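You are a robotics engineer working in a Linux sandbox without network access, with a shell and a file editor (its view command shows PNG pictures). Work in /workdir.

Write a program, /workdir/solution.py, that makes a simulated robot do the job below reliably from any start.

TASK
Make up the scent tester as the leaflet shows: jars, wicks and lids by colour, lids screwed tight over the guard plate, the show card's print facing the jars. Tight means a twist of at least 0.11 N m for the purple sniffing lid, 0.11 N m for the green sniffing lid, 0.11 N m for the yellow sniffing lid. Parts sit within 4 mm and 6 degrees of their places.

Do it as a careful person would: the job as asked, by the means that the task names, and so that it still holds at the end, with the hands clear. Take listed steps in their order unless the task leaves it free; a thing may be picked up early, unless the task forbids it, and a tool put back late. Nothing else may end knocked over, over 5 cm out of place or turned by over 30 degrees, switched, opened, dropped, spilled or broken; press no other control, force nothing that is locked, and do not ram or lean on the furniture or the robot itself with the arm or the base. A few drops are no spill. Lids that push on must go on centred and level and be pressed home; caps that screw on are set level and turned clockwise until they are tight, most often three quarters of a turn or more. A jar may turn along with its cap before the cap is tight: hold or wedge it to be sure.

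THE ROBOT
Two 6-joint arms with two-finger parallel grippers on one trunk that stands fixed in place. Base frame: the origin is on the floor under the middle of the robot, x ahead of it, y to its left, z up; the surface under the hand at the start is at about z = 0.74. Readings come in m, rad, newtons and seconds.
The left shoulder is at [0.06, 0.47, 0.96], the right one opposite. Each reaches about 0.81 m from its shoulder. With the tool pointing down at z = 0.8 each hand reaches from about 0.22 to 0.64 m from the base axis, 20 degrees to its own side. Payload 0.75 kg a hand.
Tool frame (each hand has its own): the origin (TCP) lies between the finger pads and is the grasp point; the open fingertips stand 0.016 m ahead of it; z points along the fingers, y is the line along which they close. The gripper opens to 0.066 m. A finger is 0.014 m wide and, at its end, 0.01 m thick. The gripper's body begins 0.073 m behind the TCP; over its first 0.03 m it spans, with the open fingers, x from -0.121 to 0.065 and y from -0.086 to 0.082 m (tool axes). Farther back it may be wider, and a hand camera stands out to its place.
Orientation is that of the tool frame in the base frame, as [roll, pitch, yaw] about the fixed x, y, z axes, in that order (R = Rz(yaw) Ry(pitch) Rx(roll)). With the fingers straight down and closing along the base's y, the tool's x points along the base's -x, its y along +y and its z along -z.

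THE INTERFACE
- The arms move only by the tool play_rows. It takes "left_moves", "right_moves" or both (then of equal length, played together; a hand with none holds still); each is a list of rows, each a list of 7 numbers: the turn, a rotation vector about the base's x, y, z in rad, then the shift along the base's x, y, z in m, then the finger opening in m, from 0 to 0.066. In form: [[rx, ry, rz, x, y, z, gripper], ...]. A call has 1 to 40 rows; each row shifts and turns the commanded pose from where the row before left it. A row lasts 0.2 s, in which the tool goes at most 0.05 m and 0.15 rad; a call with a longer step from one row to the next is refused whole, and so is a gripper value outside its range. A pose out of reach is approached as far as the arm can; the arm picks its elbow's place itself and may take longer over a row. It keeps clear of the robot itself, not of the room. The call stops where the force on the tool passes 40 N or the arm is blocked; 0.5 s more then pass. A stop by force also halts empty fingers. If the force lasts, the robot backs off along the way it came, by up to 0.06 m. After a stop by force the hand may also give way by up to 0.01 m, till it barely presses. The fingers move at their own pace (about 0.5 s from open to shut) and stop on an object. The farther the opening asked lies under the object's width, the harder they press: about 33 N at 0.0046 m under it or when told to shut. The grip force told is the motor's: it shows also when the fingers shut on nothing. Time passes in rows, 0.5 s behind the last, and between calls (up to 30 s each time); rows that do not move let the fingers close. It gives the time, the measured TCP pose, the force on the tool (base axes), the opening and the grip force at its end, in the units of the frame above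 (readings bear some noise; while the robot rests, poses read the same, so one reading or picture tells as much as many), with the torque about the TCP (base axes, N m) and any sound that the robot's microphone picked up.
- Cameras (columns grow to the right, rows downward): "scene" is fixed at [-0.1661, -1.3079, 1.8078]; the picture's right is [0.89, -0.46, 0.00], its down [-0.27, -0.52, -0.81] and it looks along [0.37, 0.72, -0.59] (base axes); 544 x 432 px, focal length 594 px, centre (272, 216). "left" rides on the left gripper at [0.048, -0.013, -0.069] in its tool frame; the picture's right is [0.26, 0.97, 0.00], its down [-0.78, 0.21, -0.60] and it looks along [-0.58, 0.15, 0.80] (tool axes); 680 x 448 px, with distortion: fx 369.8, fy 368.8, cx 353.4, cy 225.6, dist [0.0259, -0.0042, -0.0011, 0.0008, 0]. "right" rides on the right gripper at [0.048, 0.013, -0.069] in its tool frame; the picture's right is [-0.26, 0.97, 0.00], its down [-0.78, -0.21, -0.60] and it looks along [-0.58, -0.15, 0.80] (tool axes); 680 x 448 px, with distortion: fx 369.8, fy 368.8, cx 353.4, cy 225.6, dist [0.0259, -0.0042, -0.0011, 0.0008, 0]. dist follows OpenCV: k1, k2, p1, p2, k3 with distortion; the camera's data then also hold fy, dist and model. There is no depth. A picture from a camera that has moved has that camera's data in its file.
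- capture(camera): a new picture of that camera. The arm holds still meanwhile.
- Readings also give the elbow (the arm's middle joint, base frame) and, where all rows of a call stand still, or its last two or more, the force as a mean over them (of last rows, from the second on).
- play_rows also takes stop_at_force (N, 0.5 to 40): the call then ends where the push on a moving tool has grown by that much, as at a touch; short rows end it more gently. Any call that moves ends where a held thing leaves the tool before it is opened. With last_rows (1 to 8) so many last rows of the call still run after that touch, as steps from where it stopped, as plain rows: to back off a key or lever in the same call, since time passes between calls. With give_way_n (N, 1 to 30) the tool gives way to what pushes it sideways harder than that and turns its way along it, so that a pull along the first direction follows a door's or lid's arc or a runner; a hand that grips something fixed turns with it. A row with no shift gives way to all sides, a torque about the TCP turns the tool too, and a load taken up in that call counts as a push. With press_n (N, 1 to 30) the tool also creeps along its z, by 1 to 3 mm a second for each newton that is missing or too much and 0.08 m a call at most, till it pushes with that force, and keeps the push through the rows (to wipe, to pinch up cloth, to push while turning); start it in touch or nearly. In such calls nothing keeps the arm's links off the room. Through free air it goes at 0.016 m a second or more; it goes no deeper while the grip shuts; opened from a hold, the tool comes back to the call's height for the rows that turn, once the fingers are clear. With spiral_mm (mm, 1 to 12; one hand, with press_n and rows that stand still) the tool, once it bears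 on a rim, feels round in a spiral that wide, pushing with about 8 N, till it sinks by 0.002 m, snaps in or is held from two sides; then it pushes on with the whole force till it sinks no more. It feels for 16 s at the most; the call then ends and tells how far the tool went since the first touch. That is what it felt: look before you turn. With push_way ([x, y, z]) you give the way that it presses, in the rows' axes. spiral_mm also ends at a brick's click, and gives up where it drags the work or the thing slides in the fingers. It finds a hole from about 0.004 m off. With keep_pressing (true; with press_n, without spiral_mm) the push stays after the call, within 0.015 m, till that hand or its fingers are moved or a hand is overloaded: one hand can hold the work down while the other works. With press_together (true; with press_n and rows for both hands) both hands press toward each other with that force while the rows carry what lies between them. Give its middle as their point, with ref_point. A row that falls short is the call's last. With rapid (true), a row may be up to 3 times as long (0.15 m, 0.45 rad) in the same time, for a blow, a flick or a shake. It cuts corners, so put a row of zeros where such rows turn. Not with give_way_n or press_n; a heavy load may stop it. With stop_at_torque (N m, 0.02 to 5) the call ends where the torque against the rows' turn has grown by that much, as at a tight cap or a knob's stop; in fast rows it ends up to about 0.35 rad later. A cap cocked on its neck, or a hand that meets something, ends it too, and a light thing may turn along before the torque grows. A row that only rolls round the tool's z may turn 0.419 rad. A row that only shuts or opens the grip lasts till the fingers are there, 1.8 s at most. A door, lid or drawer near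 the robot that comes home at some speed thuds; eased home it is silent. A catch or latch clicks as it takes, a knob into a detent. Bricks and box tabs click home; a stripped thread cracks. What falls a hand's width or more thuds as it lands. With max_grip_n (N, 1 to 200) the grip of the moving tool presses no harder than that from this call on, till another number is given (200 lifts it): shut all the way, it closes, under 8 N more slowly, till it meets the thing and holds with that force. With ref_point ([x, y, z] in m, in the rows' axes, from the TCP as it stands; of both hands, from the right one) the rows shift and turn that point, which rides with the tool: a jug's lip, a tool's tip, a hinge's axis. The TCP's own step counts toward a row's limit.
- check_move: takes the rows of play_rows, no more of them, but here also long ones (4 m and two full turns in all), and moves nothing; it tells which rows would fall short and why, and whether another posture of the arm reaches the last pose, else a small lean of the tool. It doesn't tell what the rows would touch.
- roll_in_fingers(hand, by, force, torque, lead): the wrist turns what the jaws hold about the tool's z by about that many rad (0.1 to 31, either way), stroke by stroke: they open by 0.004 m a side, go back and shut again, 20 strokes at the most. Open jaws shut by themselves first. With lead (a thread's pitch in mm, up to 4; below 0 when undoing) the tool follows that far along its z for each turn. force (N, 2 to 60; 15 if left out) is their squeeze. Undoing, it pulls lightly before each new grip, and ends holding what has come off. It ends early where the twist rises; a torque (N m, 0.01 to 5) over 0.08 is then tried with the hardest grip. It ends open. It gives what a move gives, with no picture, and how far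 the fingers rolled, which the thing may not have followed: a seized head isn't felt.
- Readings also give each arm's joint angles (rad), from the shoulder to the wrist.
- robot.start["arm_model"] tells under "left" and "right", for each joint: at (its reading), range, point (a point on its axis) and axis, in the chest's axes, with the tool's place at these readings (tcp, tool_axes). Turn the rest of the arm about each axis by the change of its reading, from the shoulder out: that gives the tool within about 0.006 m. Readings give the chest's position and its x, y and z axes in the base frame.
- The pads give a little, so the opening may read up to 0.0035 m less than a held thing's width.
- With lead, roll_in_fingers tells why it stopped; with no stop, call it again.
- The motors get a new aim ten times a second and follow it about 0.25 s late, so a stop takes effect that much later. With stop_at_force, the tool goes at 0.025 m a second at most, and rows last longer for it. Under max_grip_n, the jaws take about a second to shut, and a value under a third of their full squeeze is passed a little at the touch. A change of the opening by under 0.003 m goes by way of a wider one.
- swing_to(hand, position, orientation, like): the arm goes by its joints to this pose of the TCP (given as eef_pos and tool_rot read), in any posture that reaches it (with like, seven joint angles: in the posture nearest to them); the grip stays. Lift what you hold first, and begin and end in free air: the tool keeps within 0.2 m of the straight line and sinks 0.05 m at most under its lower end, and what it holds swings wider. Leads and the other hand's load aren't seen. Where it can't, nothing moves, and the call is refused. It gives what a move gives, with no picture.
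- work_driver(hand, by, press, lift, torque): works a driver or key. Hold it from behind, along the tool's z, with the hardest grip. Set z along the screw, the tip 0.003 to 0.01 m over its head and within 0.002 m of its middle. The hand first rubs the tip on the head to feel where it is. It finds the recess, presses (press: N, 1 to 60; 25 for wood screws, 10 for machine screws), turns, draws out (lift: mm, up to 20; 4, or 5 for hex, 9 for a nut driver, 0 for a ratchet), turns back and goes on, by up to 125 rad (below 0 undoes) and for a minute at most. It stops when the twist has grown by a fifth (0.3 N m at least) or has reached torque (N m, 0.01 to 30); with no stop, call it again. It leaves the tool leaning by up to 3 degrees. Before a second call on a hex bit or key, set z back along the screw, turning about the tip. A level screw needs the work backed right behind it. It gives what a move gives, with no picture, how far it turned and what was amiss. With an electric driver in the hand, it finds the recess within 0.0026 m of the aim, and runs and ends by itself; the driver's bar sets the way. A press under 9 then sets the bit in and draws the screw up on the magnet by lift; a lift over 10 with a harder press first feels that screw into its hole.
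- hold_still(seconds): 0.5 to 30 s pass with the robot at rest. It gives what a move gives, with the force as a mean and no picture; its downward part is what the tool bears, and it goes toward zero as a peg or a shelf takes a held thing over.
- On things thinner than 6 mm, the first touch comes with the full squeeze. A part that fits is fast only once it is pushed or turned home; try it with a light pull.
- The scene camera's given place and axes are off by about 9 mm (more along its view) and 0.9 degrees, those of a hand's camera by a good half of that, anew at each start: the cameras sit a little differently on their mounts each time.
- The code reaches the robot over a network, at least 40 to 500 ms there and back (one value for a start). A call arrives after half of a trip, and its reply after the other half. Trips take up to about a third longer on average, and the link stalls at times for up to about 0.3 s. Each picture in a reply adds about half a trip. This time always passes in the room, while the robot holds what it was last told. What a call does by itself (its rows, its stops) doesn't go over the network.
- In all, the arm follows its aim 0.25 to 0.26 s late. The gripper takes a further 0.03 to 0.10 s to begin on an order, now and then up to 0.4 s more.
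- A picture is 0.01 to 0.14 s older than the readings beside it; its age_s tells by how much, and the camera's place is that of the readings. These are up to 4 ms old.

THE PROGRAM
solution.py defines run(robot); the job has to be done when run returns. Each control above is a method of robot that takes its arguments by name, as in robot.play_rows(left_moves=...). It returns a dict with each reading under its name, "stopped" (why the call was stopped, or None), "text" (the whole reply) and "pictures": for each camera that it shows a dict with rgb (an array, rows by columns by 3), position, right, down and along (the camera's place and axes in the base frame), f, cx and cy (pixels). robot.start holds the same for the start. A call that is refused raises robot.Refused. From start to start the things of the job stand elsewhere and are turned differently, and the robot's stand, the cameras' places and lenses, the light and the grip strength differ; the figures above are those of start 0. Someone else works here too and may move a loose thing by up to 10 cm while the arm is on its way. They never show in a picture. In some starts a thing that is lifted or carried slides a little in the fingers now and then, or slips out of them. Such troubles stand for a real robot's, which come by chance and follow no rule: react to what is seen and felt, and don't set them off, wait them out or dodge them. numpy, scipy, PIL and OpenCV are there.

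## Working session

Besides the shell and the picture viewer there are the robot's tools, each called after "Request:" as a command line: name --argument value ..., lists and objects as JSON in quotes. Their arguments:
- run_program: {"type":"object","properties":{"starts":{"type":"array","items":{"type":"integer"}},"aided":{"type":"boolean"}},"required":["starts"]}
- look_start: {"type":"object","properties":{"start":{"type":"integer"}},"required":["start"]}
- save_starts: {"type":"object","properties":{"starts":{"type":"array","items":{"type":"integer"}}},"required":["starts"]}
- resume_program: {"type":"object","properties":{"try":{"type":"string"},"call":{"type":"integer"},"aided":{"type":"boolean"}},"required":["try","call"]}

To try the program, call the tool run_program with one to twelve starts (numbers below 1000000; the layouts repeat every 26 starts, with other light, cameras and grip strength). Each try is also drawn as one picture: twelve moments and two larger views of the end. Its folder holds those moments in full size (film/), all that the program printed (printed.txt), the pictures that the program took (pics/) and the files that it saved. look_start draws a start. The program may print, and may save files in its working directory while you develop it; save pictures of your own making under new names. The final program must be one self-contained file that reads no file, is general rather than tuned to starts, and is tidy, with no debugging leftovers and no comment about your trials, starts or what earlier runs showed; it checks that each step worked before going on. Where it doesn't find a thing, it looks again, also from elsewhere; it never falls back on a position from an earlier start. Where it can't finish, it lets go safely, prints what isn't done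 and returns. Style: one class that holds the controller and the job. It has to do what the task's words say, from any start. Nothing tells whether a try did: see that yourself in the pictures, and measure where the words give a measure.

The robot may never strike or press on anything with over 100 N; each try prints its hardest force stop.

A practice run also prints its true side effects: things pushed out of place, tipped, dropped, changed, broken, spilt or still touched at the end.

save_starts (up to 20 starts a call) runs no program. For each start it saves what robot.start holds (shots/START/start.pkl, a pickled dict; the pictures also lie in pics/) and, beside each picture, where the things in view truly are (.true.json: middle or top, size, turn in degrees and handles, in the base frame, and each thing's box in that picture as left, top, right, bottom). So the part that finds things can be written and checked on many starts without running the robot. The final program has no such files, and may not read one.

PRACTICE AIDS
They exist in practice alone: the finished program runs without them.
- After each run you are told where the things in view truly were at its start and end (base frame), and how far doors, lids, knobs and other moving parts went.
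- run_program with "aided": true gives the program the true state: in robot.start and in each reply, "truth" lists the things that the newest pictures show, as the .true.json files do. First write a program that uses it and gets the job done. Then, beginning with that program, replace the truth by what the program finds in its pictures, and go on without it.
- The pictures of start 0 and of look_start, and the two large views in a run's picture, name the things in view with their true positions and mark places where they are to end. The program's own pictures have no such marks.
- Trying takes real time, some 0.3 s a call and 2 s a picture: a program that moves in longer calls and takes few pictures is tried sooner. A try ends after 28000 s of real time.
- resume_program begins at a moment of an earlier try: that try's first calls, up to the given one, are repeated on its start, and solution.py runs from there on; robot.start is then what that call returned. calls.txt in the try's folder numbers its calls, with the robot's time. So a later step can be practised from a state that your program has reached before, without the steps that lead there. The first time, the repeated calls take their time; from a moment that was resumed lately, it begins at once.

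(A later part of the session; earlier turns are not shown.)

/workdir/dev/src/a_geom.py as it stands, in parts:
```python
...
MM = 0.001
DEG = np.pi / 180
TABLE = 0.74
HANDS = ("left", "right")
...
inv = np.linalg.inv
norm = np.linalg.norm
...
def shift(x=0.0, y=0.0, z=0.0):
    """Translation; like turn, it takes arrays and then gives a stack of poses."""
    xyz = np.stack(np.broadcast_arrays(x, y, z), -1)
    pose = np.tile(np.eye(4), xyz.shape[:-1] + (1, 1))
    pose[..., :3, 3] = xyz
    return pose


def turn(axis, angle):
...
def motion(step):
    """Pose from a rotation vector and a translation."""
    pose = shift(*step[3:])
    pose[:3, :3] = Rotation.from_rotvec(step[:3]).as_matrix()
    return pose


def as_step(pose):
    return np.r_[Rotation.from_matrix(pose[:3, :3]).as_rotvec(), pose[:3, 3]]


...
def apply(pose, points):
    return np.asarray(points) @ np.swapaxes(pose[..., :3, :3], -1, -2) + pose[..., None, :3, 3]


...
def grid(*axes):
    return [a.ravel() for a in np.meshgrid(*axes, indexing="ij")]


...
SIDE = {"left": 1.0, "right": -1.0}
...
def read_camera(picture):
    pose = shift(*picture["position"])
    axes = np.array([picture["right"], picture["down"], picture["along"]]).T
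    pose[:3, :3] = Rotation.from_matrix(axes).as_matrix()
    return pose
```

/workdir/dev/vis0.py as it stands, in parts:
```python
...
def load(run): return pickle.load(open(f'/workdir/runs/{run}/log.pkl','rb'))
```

View /tmp/m8.png

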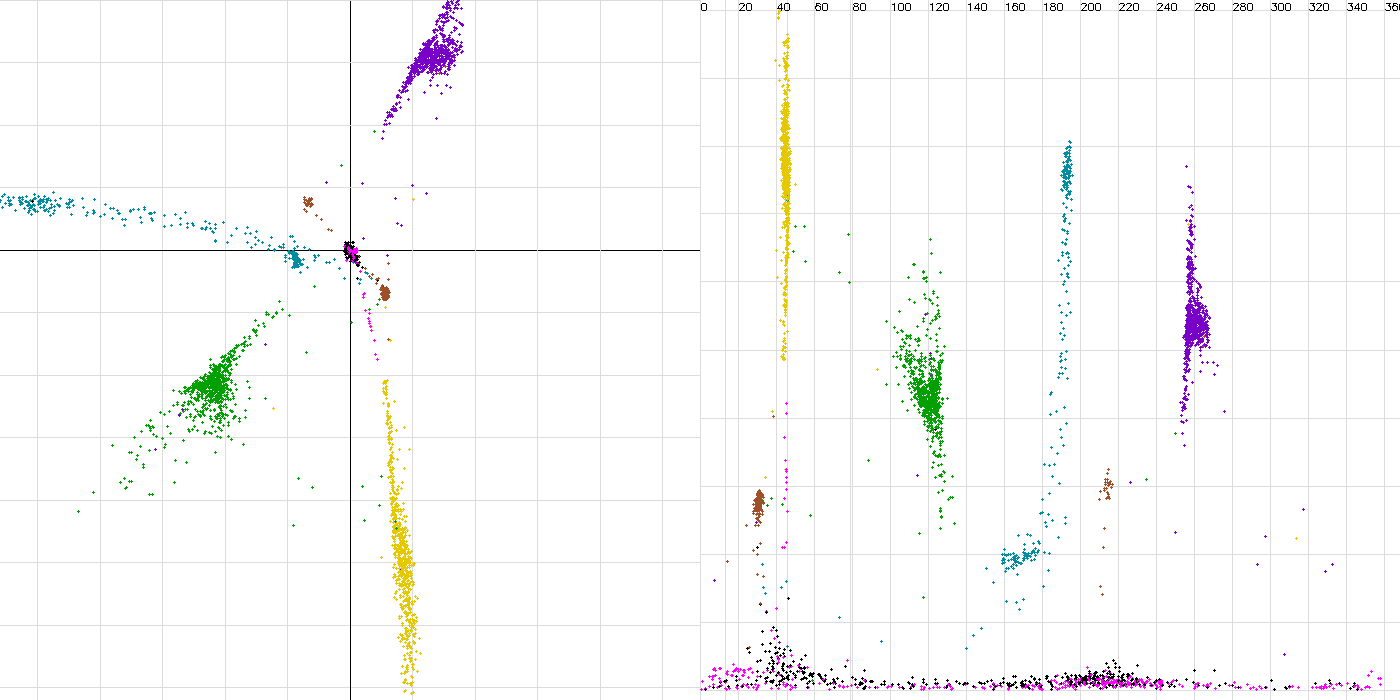

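```bash
cd /workdir/dev; cat > src/b_shapes.py <<'E'


# ---------------------------------------------------------------- shapes (sizes in mm, origin under the middle)

COLOURS = ("purple", "green", "yellow")
POCKET_X = dict(zip(COLOURS, (-66, 0, 66)))
POCKET_Y, POCKET_FLOOR, BASE_TOP = -10, 11.7, 28
SLOT_Y, SLOT_FLOOR = 58, 12
JAR_SHOULDER, JAR_TOP, JAR_FLOOR = 46, 61, 15
UP = np.array([0.0, 0.0, 1.0])


def ring(half_x, half_y, z, corner=0.0, middle=(0, 0)):
    """Counter-clockwise corners of a rounded rectangle."""
    arc = np.linspace(0, np.pi / 2, 8 if corner > 5 else 3 if corner else 1)
    points = [(middle[0] + sx * (half_x - corner) + corner * np.cos(a + k * np.pi / 2),
               middle[1] + sy * (half_y - corner) + corner * np.sin(a + k * np.pi / 2), z)
              for k, (sx, sy) in enumerate([(1, 1), (-1, 1), (-1, -1), (1, -1)]) for a in arc]
    return np.array(points) * MM


def block(half_x, half_y, low, high, corner=0.0, bevel=0.0, place=np.eye(4)):
    """An upright rounded box or cylinder, with its corners and bounding planes."""
    inner = max(corner - bevel, 0.0)
    corners = apply(place, np.vstack([ring(half_x, half_y, z, corner) for z in (low + bevel, high - bevel)]
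                                     + [ring(half_x - bevel, half_y - bevel, z, inner) for z in (low, high)]))
    corners = np.unique(corners.round(7), axis=0)
    hull = ConvexHull(corners)
    return Record(corners=corners, hull=hull, planes=np.unique(hull.equations.round(5), axis=0), corner=corner * MM,
                  frame=inv(place @ shift(z=(low + high) / 2 * MM)), half=np.array([half_x, half_y, (high - low) / 2]) * MM)


def edge(start, end, inward, front, back, colour, piece=0):
    """Samples of an edge that shows to an eye before the plane front and behind the plane back.

    Its colour, or else the brighter side, lies inward."""
    length = norm(end - start)
    count = int(length / 0.003) + 1 if length > 0.0015 else 0
    return [(start + (end - start) * (k + 0.5) / count, (end - start) / length, inward, front, back, colour, piece)
            for k in range(count)]


def outline(pieces, colour):
    samples = []
    for index, piece in enumerate(pieces):
        hull = piece.hull
        for face, (corners, neighbours) in enumerate(zip(hull.simplices, hull.neighbors)):
            for k, other in enumerate(neighbours):
                front, back = hull.equations[[face, other], :3]
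                if front @ back < 0.9999:
                    samples += edge(*hull.points[np.delete(corners, k)], -front - back, front, back, colour, index)
    return samples


def border(points, colour, inside=True, slopes=(-9, 9), piece=0):
    """Edges of a level ring; each shows while the eye lies outward of it by a slope within slopes."""
    samples = []
    for start, end in zip(points, np.roll(points, -1, 0)):
        outward = np.cross(end - start, UP) / max(norm(end - start), 1e-9)
        samples += edge(start, end, -outward if inside else outward,
                        outward - slopes[0] * UP, outward - slopes[1] * UP, colour, piece)
    return samples


def probes(colour, weight, xs, ys, zs):
    """Points that should (weight above 0) or should not show a colour."""
    return colour, weight, np.stack(grid(xs, ys, zs), -1) * MM


def filling(pieces, colour):
    """Probes just under the surface of a plainly coloured thing."""
    points = []
    for piece in pieces:
        half, corner = piece.half / MM - 2, max(piece.corner / MM - 2, 0)
        points += [apply(inv(piece.frame), ring(*half[:2], z, corner)[::4 if corner > 5 else 1]) for z in (-half[2], 0, half[2])]
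    return [(colour, 1.0, np.vstack(points))]


def shape(pieces, edges, fill, symmetry, cell):
    """symmetry: how many turns about z look alike (0: round); cell: the step of a coarse search."""
    names = ("point", "tangent", "inward", "front", "back", "colour", "piece")
    edges = Record(**{name: np.array(column) for name, column in zip(names, zip(*edges))})
    return Record(pieces=pieces, edges=edges, fill=fill, symmetry=symmetry, cell=cell * MM)


def base_shape():
    rim = ring(99, 65, BASE_TOP)
    edges = border(rim, "pale", slopes=(-9, 0)) + border(ring(98.5, 64.5, BASE_TOP), "bright", slopes=(0.3, 9))
    edges += border(ring(82, 3.05, BASE_TOP, middle=(0, SLOT_Y)), "bright", False, (0.9, 9))
    edges += border(ring(81, 2, 26.4, middle=(0, SLOT_Y)), "bright", False, (-9, 0.3))
    fill = [probes("pale", 1.5, (-90, -33, 33, 90), (-35, 5, 45), [BASE_TOP]),
            probes("pale", -0.4, (-70, 0, 70), (-95, 95), [14]), probes("pale", -0.4, (-125, 125), (-40, 0, 40), [14])]
    for colour, x in POCKET_X.items():
        middle = (x, POCKET_Y)
        edges += border(ring(27, 9, BASE_TOP, middle=(x, -53)), colour)
        edges += border(ring(22.5, 22.5, BASE_TOP, middle=middle), "bright", False, (1.2, 9))
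        edges += border(ring(20.6, 20.6, 25.8, middle=middle), "bright", False, (0.05, 0.6))
        edges += border(ring(20.6, 20.6, 25.8, middle=middle), "bright", False, (-9, -0.25))
        edges += border(ring(20.6, 20.6, POCKET_FLOOR, middle=middle), "bright", True, (-2, -0.25))
        fill.append(probes(colour, 1.0, (x - 21, x - 7, x + 7, x + 21), (-57, -49), [BASE_TOP]))
    return shape([block(99, 65, 0, BASE_TOP)], edges, fill, 1, 8)


def jar_shape(colour):
    pieces = [block(20, 20, 0, JAR_SHOULDER, 1.5, 0.8), block(14.5, 14.5, JAR_SHOULDER, JAR_TOP, 14.5, 0.3)]
    bore = border(ring(12, 12, JAR_TOP, 12), "bright", False, piece=1)
    return shape(pieces, outline(pieces, colour) + bore, filling(pieces, colour), 4, 7)


def round_shape(colour, radius, height, bevel):
    pieces = [block(radius, radius, 0, height, radius, bevel)]
    return shape(pieces, outline(pieces, colour), filling(pieces, colour), 0, 4)


def plate_shape():
    edges = border(ring(95, 24.5, 14), "plain")
    for x in POCKET_X.values():
        edges += border(ring(16, 16, 14, 16, (x, 0)), "plain", False)
    fill = [probes("grey", 1.0, (-89, -42, -24, 24, 42, 89), (-18, 0, 18), [14]),
            probes("grey", -0.5, (-70, -62, -4, 4, 62, 70), (-4, 4), [14]),
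            probes("grey", -0.3, (-80, -40, 0, 40, 80), (-32, 32), [14]), probes("grey", -0.2, (-103, 103), (-12, 12), [14])]
    return shape([block(95, 24.5, 0, 14)], edges, fill, 2, 8)


def card_shape():
    """The print faces -y."""
    edges = []
    for side, colour in ((-1, "teal"), (1, "plain")):
        corners = np.array([(-80, 0, 0), (80, 0, 0), (80, 0, 110), (-80, 0, 110)]) * MM + (0, side * 1.5 * MM, 0)
        normal = np.array([0.0, side, 0.0])
        for start, end in zip(corners, np.roll(corners, -1, 0)):
            edges += edge(start, end, (0, side * 1.5 * MM, 55 * MM) - (start + end) / 2, normal, -normal, colour)
    fill = [probes("teal", 1.0, (-75, -40, 0, 40, 75), [0], (25, 50, 105)),
            probes("teal", -0.3, (-87, 87), [0], (30, 65, 100)), probes("teal", -0.3, (-60, 0, 60), [0], (10, 117))]
    return shape([block(80, 1.5, 0, 110)], edges, fill, 1, 8)


def leaflet_shape():
    """A board that leans back, toward +y, from its foot."""
    lean = turn("x", -30 * DEG)
    along = np.linspace(-200, 200, 9)
    face = probes("pale", 1.0, along, [0], (8, 16, 26))
    fill = [(*face[:2], apply(lean, face[2])), probes("table", 1.0, along, (-6, -14), [0]),
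            probes("table", 0.3, (-222, 222), (-6, 6), [0])]
    return shape([block(210, 3, 0, 305, place=lean)], border(ring(210, 1, 0), "plain"), fill, 1, 8)


HOLDER = Record(pieces=[block(90, 30, 0, 6), block(80, 9, 6, 24)])
CARD_IN_HOLDER = 6

# Cuts through a finger: z, half width, inner and outer face beyond half the opening.
FINGER = [(18, 6, 0.3, 2.7), (-41, 22, 5, 24), (-47, 28, 5, 24.5), (-52, 30, 6, 25), (-72, 24, 7, 25)]
# Boxes of the gripper's body as x, y and z ranges: rail, camera, spare camera, its stalk, wrist.
BODY = [(-38, 30, -78, 78, -108, -72), (28, 65, -26, 26, -96, -68), (-121, -76, -33, 33, -138, -94),
        (-76, -25, -20, 20, -138, -112), (-34, 30, -36, 36, -225, -108)]


def finger_corners(opening):
    cuts = [[np.array([(sx * width, side * (opening / 2 / MM + y), z) for sx in (-1, 1) for y in faces]) * MM
             for z, width, *faces in FINGER] for side in (-1, 1)]
    return [np.vstack(pair) for finger in cuts for pair in zip(finger, finger[1:])]


def body_corners():
    return [np.stack(grid(box[0:2], box[2:4], box[4:6]), -1) * MM for box in BODY]


def clearance(points, pose, pieces):
    """Distance of points from a thing, below 0 inside it."""
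    distance = np.inf
    for piece in pieces:
        local = abs(apply(piece.frame @ inv(pose), points)) - piece.half
        flat = local[..., :2] + piece.corner
        side = norm(np.maximum(flat, 0), axis=-1) + np.minimum(flat.max(-1), 0) - piece.corner
        outside = np.hypot(np.maximum(side, 0), np.maximum(local[..., 2], 0))
        distance = np.minimum(distance, outside + np.minimum(np.maximum(side, local[..., 2]), 0))
    return distance


def pierces(eye, points, piece, limit):
    """Which rays from the eye, followed up to limit times the way to their points, cut a piece."""
    start = piece.planes[:, :3] @ eye + piece.planes[:, 3] + 0.0003
    closing = (eye - points) @ piece.planes[:, :3].T
    cut = start / np.where(abs(closing) < 1e-9, 1e-9, closing)
    enter = np.where(closing > -1e-9, cut, 0).max(1)
    return np.maximum(enter, 0) < np.where(closing <= -1e-9, cut, limit).min(1, initial=limit)
E
cat > src/c_pictures.py <<'E'


# ---------------------------------------------------------------- pictures

# Hue range, saturation range and the width in pixels of print or glare that is closed over.
PALETTE = {"purple": (235, 300, 0.22, 1, 7), "green": (80, 145, 0.2, 1, 7), "yellow": (38, 65, 0.42, 1, 7),
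           "teal": (148, 205, 0.14, 1, 13), "table": (15, 42, 0.17, 0.42, 1),
           "grey": (0, 360, 0, 0.15, 1), "pale": (0, 360, 0, 0.17, 7)}


def project(view, points):
    """Pixels of points given in the camera's frame."""
    depth = np.maximum(points[..., 2], 0.005)
    u, v = np.clip(points[..., 0] / depth, -4, 4), np.clip(points[..., 1] / depth, -4, 4)
    k1, k2, p1, p2 = view.distortion[:4]
    r2 = np.minimum(u * u + v * v, 2.0)
    radial = 1 + k1 * r2 + k2 * r2 * r2
    return np.stack([u * radial + 2 * p1 * u * v + p2 * (r2 + 2 * u * u),
                     v * radial + p1 * (r2 + 2 * v * v) + 2 * p2 * u * v], -1) * view.focal + view.centre


def pixels_of(view, pose, points):
    return project(view, apply(inv(view.camera) @ pose, points))


def sample(image, pixels, order=cv2.INTER_LINEAR):
    """The image at pixels of any array shape, 0 outside it."""
    flat = pixels.reshape(-1, 2).astype(np.float32)
    padded = np.vstack([flat, np.zeros((-len(flat) % 512 + 512, 2), np.float32)]).reshape(-1, 512, 2)
    values = cv2.remap(image, padded, None, order)
    return values.reshape(-1, *image.shape[2:])[:len(flat)].reshape(*pixels.shape[:-1], *image.shape[2:])


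def silhouette(view, solids, margin=0):
    """Mask of convex solids, each given as a pose and its corners."""
    mask = np.zeros(view.rgb.shape[:2], np.uint8)
    for pose, corners in solids:
        points = apply(inv(view.camera) @ pose, corners)
        if points[:, 2].max() > 0.01:
            cv2.fillConvexPoly(mask, cv2.convexHull(project(view, points).round().astype(np.int32)), 1)
    return cv2.dilate(mask, np.ones((2 * margin + 1,) * 2)) > 0


def colour_maps(rgb):
    hue, saturation, value = cv2.split(cv2.cvtColor(cv2.GaussianBlur(rgb, (0, 0), 0.8), cv2.COLOR_RGB2HSV))
    maps = {}
    for name, (hue_low, hue_high, low, high, gap) in PALETTE.items():
        mask = (hue >= hue_low) & (hue <= hue_high) & (saturation >= low) & (saturation <= high)
        mask &= value > {"pale": 75, "grey": 45}.get(name, 12)
        mask = cv2.morphologyEx(mask.astype(np.uint8), cv2.MORPH_OPEN, np.ones((3, 3)))
        maps[name] = cv2.morphologyEx(mask * np.uint8(255), cv2.MORPH_CLOSE, np.ones((gap, gap)))
    return maps


def trace_edges(view, points, tangents, inwards, colours, reach):
    """Looks across each predicted edge sample (camera frame) for the edge itself.

    Gives the found pixel, the inward normal in the picture and whether an edge was found."""
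    pixels = project(view, points)
    along = project(view, points + 1e-4 * tangents) - pixels
    along /= norm(along, axis=1, keepdims=True) + 1e-12
    normals = along[:, ::-1] * (1, -1)
    normals *= np.sign(((project(view, points + 1e-4 * inwards) - pixels) * normals).sum(1, keepdims=True))
    steps = np.arange(-reach - 3, reach + 3.1, 0.5)
    line = pixels[:, None] + steps[:, None] * normals[:, None]
    profile = sum(sample(view.rgb, line + k * along[:, None], cv2.INTER_CUBIC) for k in (-1.2, 0, 1.2)) / 3
    slope = 2 * gaussian_filter1d(profile, 1.6, axis=1, order=1)
    strength = norm(slope, axis=2)
    fitting = np.where((colours == "bright")[:, None], slope.sum(2) > 0, 1.0)
    for colour in set(colours) & set(view.maps):
        rows = colours == colour
        shown = sample(view.maps[colour], line[rows]) / 255
        fitting[rows] = np.roll(shown, -5, 1) - np.roll(shown, 5, 1)
    peaks = (strength >= np.roll(strength, 1, 1)) & (strength > np.roll(strength, -1, 1)) & (strength > 2.5)
    merit = peaks * (abs(steps) <= reach) * (fitting > 0.4) * np.sqrt(strength) * np.exp(-(steps / reach) ** 2)
    best, rows = merit.argmax(1).clip(1, len(steps) - 2), np.arange(len(points))
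    before, top, after = (strength[rows, best + k] for k in (-1, 0, 1))
    offset = steps[best] + 0.25 * (before - after) / np.minimum(before - 2 * top + after, -1e-6)
    found = pixels + offset[:, None] * normals
    return found, normals, (merit[rows, best] > 0) & (sample(view.open, found) > 0.9)
E
cat > src/d_seeing.py <<'E'

    # ------------------------------------------------------------ seeing

    def look(self, hand):
        """A picture by a hand's camera, with its colours sorted and the robot masked out."""
        picture = self.robot.capture(camera=hand)["pictures"][hand]
        view = Record(hand=hand, raw=picture["rgb"], joints=self.arms[hand].joints, distortion=picture["dist"],
                      focal=np.array([picture["f"], picture["fy"]]), centre=np.array([picture["cx"], picture["cy"]]) - 0.5)
        self.develop(view)
        return view

    def develop(self, view):
        arm = self.arms[view.hand]
        tool = self.tool(view.hand, view.joints)
        view.camera = tool @ arm.mount
        view.rgb = view.raw * (170 / arm.white).astype(np.float32)
        view.maps = colour_maps(view.rgb)
        solids = [(tool, corners) for corners in finger_corners(arm.opening)]
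        other = OTHER[view.hand]
        solids += [(self.tool(other), corners) for corners in finger_corners(self.arms[other].opening) + body_corners()]
        hidden = silhouette(view, solids, 6)
        if not arm.calibrated:
            dark = cv2.morphologyEx((view.raw.max(2) < 42).astype(np.uint8), cv2.MORPH_OPEN, np.ones((9, 9)))
            hidden |= cv2.dilate(dark, np.ones((11, 11))) > 0
        view.open = np.pad(~hidden[4:-4, 4:-4], 4).astype(np.float32)

    def others(self, thing):
        return [other for other in self.things.values() if other is not thing and other.pose is not None]

    def visible_edges(self, thing, pose, view):
        """Indices of the edge samples that the view should show, and how many face it in all."""
        edges = thing.shape.edges
        eye = (inv(pose) @ view.camera)[:3, 3]
        sight = eye - edges.point
        index = np.flatnonzero(((sight * edges.front).sum(1) > 0) & ((sight * edges.back).sum(1) < 0))
        facing = len(index)
        index = index[sample(view.open, pixels_of(view, pose, edges.point[index])) > 0.9]
        sight = sight[index] / norm(sight[index], axis=1, keepdims=True)
        across = np.cross(sight, edges.tangent[index])
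        across *= np.sign((across * edges.inward[index]).sum(1, keepdims=True)) / (norm(across, axis=1, keepdims=True) + 1e-9)
        beside = edges.point[index] - 1.5 * MM * across
        keep = np.ones(len(index), bool)
        for other in [thing] + self.others(thing):
            local = np.eye(4) if other is thing else inv(other.pose) @ pose
            for number, piece in enumerate(other.shape.pieces):
                start, points = apply(local, [eye])[0], apply(local, beside)
                middle = piece.corners.mean(0) - start
                near = norm(np.cross(sight @ local[:3, :3].T, middle), axis=1) < norm(piece.half) + 0.002
                near &= (edges.piece[index] != number) if other is thing else True
                alike = edges.colour[index] == other.colour
                for rows, limit in ((near & alike, 9.0), (near & ~alike, 0.985)):
                    if rows.any():
                        keep[rows] &= ~pierces(start, points[rows], piece, limit)
        return index[keep], facing

    def fit(self, thing, views, start, spread, pivot=None, reaches=(14, 8, 4, 2.5, 2)):
        """Lays a thing's edges on those in the views. spread: how far it may turn and shift about pivot.

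        Gives the pose, the share of the expected edges that were met, and their number."""
        pivot = start if pivot is None else pivot
        edges, inner, step = thing.shape.edges, inv(pivot) @ start, np.zeros(6)
        for reach in reaches:
            pose, traces, expected = pivot @ motion(step) @ inner, [], 0
            for view in views:
                index, _ = self.visible_edges(thing, pose, view)
                expected += len(index)
                if len(index):
                    local = inv(view.camera) @ pose
                    found, normals, good = trace_edges(
                        view, apply(local, edges.point[index]), edges.tangent[index] @ local[:3, :3].T,
                        edges.inward[index] @ local[:3, :3].T, edges.colour[index], reach)
                    traces.append((view, apply(inner, edges.point[index[good]]), found[good], normals[good], index[good]))
            if not traces:
                return Record(pose=start, share=0.0, met=0, expected=0)
            for scale in (reach / 2, reach / 4, reach / 6, reach / 6):
                misses, slopes = [], []
                for view, points, found, normals, _ in traces:
                    local, moved = inv(view.camera) @ pivot, apply(motion(step), points)
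                    seen = apply(local, moved)
                    misses.append(((found - project(view, seen)) * normals).sum(1))
                    pull = normals * view.focal / seen[:, 2:]
                    pull = np.c_[pull, -(pull * seen[:, :2]).sum(1) / seen[:, 2]] @ local[:3, :3]
                    slopes.append(np.c_[np.cross(moved - step[3:], pull), pull])
                miss, slope = np.concatenate(misses), np.vstack(slopes)
                weighted = slope.T / (1 + (miss / scale) ** 2) / max(1.0, scale) ** 2
                information = weighted @ slope + np.diag(spread ** -2.0)
                step = step + np.linalg.solve(information, weighted @ miss - step / spread ** 2)
        met = int((abs(miss) < 1.0).sum())
        return Record(pose=pivot @ motion(step) @ inner, share=met / max(expected, 1), met=met, expected=expected,
                      doubt=np.sqrt(np.diag(inv(information))), miss=miss, traces=traces)

    def evidence(self, thing, view, colour):
        """+1 where the view shows the colour, -1 where it doesn't, 0 where other things or the robot explain it."""
        shown = view.maps[colour] > 0
        unknown = np.zeros_like(shown)
        for other in self.others(thing):
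            covered = silhouette(view, [(other.pose, piece.corners) for piece in other.shape.pieces], 2)
            alike = other.colour == colour or {other.colour, colour} == {"pale", "grey"} or other.kind == "leaflet"
            unknown |= covered if alike else covered & ~shown
            if other.kind == "base" and colour in COLOURS:
                unknown |= silhouette(view, [(other.pose, ring(28, 10, BASE_TOP, middle=(POCKET_X[colour], -53)))], 2)
        return cv2.blur(np.where(unknown, 0, np.where(shown, 1, -1)).astype(np.float32) * view.open, (3, 3))

    def candidates(self, thing, views, rest, low, high, count=4):
        """Likely poses of a thing that stands as rest says, somewhere between the corners low and high."""
        form = thing.shape
        maps = [{colour: self.evidence(thing, view, colour) for colour, _, _ in form.fill} for view in views]

        def score(places, fill):
            poses = shift(places[:, 0], places[:, 1], TABLE) @ turn("z", places[:, 2]) @ rest
            return sum(weight * sample(shown[colour], pixels_of(view, poses, points)).mean(1)
                       for view, shown in zip(views, maps) for colour, weight, points in fill)
        upright = rest[2, 2] > 0.9
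        span = 2 * np.pi / (form.symmetry or 99) if upright else 2 * np.pi
        yaws = np.linspace(0, span, int(span * max(norm(piece.half) for piece in form.pieces) / 0.014) + 1, endpoint=False)
        x, y = grid(np.arange(low[0], high[0], form.cell), np.arange(low[1], high[1], form.cell))
        colour, _, points = form.fill[0]
        heart = apply(rest, points).mean(0) * (0, 0, 1) + np.stack(grid((-0.6, 0.6), (-0.6, 0.6), [0]), -1) * (
            0.04 if thing.kind == "plate" else form.cell)
        glimpsed = sum(sample(shown[colour], pixels_of(view, shift(x, y, TABLE), heart)).max(1) > 0.5
                       for view, shown in zip(views, maps)) > 0
        if not glimpsed.any():
            return []
        places = np.array([np.c_[x[glimpsed], y[glimpsed], np.full(glimpsed.sum(), yaw)] for yaw in yaws])
        sparse = [(colour, weight, points[::1 + len(points) // 9]) for colour, weight, points in form.fill]
        scores = np.concatenate([score(row, sparse) for row in places])
        places, results = places.reshape(-1, 3), []
        for _ in range(count + 2):
            place = places[scores.argmax()]
            turned = abs((places[:, 2] - place[2] + span / 2) % span - span / 2)
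            scores[(norm(places[:, :2] - place[:2], axis=1) < 0.02) & (turned < 0.5)] = -np.inf
            for size in (0.6, 0.5, 0.3, 0.15):
                trials = place + np.stack(grid(*[(0, -size, size)] * 3), -1) * (form.cell, form.cell, span / len(yaws))
                merits = score(trials, form.fill)
                place = trials[merits.argmax()]
            results.append((merits.max(), shift(*place[:2], TABLE) @ turn("z", place[2]) @ rest))
        return [pose for merit, pose in sorted(results, key=lambda result: -result[0])[:count] if merit > 0.2]
E
cat > t_vis.py <<'E'
import pickle,time,sys
src=''.join(open('src/'+f).read() for f in ('a_geom.py','b_shapes.py','c_pictures.py'))
exec(src+'\nOTHER=dict(left="right",right="left")\nclass See:\n'+open('src/d_seeing.py').read())
np.set_printoptions(linewidth=200,formatter={'float':lambda v:'%6.2f'%v})
OUT=pickle.load(open('cal009.pkl','rb'))
def things():
    T=[('base','base','pale',base_shape()),('leaflet','leaflet','pale',leaflet_shape()),('card','card','teal',card_shape()),('plate','plate','grey',plate_shape())]
    for k,f in (('jar',jar_shape),('lid',lambda c:round_shape(c,19.5,16,.8)),('wick',lambda c:round_shape(c,9.5,44,1))): T+=[(c+' '+k,k,c,f(c)) for c in COLOURS]
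    return {n:Record(name=n,kind=k,colour=c,shape=s,pose=None) for n,k,c,s in T}
TN={'base':'tester base','card':'teal show card','plate':'guard plate',**{c+' jar':c+' scent jar' for c in COLOURS},**{c+' wick':c+' scent wick' for c in COLOURS},**{c+' lid':c+' sniffing lid' for c in COLOURS}}
def tpose(t): return shift(*t['centre'][:2],TABLE+(.006 if 'card' in t['name'] else 0))@turn('z',t['yaw']*DEG)
def setup(s):
    B,V=OUT[s]; j=See(); j.things=things(); W={}
    for h in HANDS:
        P=[]
        for v in V:
            if v['hand']==h and v['tag']=='base':
                p=v['pic']; w=Record(camera=v['camera'],distortion=p['dist'],focal=np.array([p['f'],p['fy']]),centre=np.array([p['cx'],p['cy']])-.5); P.append(sample(p['rgb'],pixels_of(w,B,np.array([(x,y,28) for x in range(-80,81,20) for y in (22,32,42)])*MM)))
        P=np.vstack(P); W[h]=np.median(P[P.min(1)>70],0)
    def view(v,cal=True):
        p=v['pic']; h=v['hand']; j.arms={g:Record(mount=v['mount'],white=W[g] if cal else np.full(3,170.),opening=v['open'][g],calibrated=cal) for g in HANDS}; j.tool=lambda g,q=None:v['tools'][g]
        if not cal:
            M=as_step(v['mount']); j.arms[h].mount=motion(np.r_[M[:3],.04778,-.01264*SIDE[h],-.0694]); j.tool=lambda g,q=None:read_camera(p)@inv(j.arms[h].mount) if g==h else v['tools'][g]
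        w=Record(hand=h,raw=p['rgb'],joints=None,distortion=p['dist'],focal=np.array([p['f'],p['fy']]),centre=np.array([p['cx'],p['cy']])-.5); j.develop(w); return w
    return j,B,V,view
TABLE_SPREAD=np.array([.002,.002,.3,.01,.01,.0003])
def draw(j,w,names=None,im=None,z=1):
    im=cv2.resize((255*np.clip(w.rgb[...,::-1]/230,0,1)**.7).astype(np.uint8),None,fx=z,fy=z,interpolation=cv2.INTER_CUBIC)
    for t in j.things.values():
        if t.pose is None or not hasattr(t.shape,'edges') or (names and t.name not in names): continue
        i,_=j.visible_edges(t,t.pose,w)
        for u in pixels_of(w,t.pose,t.shape.edges.point[i]): cv2.circle(im,tuple(int(16*((a+.5)*z-.5)) for a in u),12,(0,0,255),-1,cv2.LINE_AA,4)
    return im
E
cat > t_vis1.py <<'E'
exec(open('t_vis.py').read())
n=0; t0=time.time()
for s in OUT:
    j,B,V,view=setup(s); th=j.things['base']
    for v in V:
        if v['tag']!='base': continue
        w=view(v,False); C=j.candidates(th,[w],np.eye(4),(.3,-.3),(.62,.3),2); n+=1
        F=[j.fit(th,[w],c,np.array([.06,.06,.1,.01,.01,.015]),reaches=(20,14,10,6,4,2.5,2)) for c in C]; f=max(F,key=lambda f:f.met)
        d=as_step(inv(B)@v['camera']@inv(w.camera)@f.pose)
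        if abs(d[3:]).max()>.0007 or f.share<.75: print(s,v['hand'],'%.2f'%f.share,f.met,d[:3]/DEG,d[3:]/MM,[g.met for g in F])
print(n,(time.time()-t0)/n)
E
python t_vis1.py
```

```text
12 left 0.93 538 [ -0.25   0.03  -0.01] [ -0.81  -0.38   0.31] [538, 452]
12 right 0.69 402 [  1.27   1.91  -1.37] [  1.32   4.91   2.72] [402, 55]
12 right 0.98 449 [  1.00  -0.20  -0.31] [  0.22   2.70  -0.09] [449, 88]
12 right 0.97 489 [  3.97  -1.07  -0.12] [  1.33   4.98   1.27] [489, 25]
12 right 0.93 597 [  1.89  -0.74  -0.81] [  0.95   3.62   3.14] [597, 299]
12 right 0.90 531 [ -0.16  -0.02  -0.21] [  0.09   0.02   0.84] [531, 531]
12 right 0.81 501 [  1.35  -0.74  -0.43] [  1.28   0.10   2.75] [501, 501]
14 left 0.42 227 [ -2.22  -2.20   2.25] [  3.42   8.81   5.54] [227, 108]
14 left 0.41 220 [ -2.72  -2.44   1.66] [  4.02   9.08   5.73] [220, 38]
14 left 0.49 267 [ -6.18   0.21  -0.20] [ -0.24   0.65  -1.66] [267, 88]
20 left 0.94 685 [ -0.23   0.08   0.02] [ -0.91  -0.55   0.66] [685, 24]
20 right 0.70 415 [ -0.03  -0.03   0.02] [  0.10   0.04   0.07] [415, 25]
20 right 0.68 450 [ -0.09   0.11   0.02] [  0.61  -0.19   0.83] [450, 52]
20 right 0.69 351 [  0.11  -0.06  -0.00] [ -0.01   0.04  -0.02] [351, 31]
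20 right 0.69 313 [  0.03  -0.05  -0.01] [  0.06   0.04   0.11] [313, 50]
20 right 0.10 37 [ -4.61   5.16  88.59] [ 92.82  61.52  14.91] [37, 20]
20 right 0.68 396 [  0.06  -0.04  -0.07] [ -0.19   0.26  -0.32] [396, 41]
20 right 0.74 421 [  0.09  -0.07  -0.06] [  0.01  -0.05  -0.21] [421, 33]
23 right 0.74 486 [ -0.00   0.00   0.03] [  0.03  -0.00  -0.00] [486, 193]
3 left 0.83 458 [ -0.14  -0.18   0.18] [  0.48   0.87   0.46] [276, 458]
3 right 0.73 394 [ -0.21   0.06  -0.02] [  0.11  -0.11  -0.34] [394, 282]
9 left 0.96 626 [ -0.21   0.02   0.04] [ -0.75  -0.32   0.58] [626, 82]
112 0.8284764673028674
```

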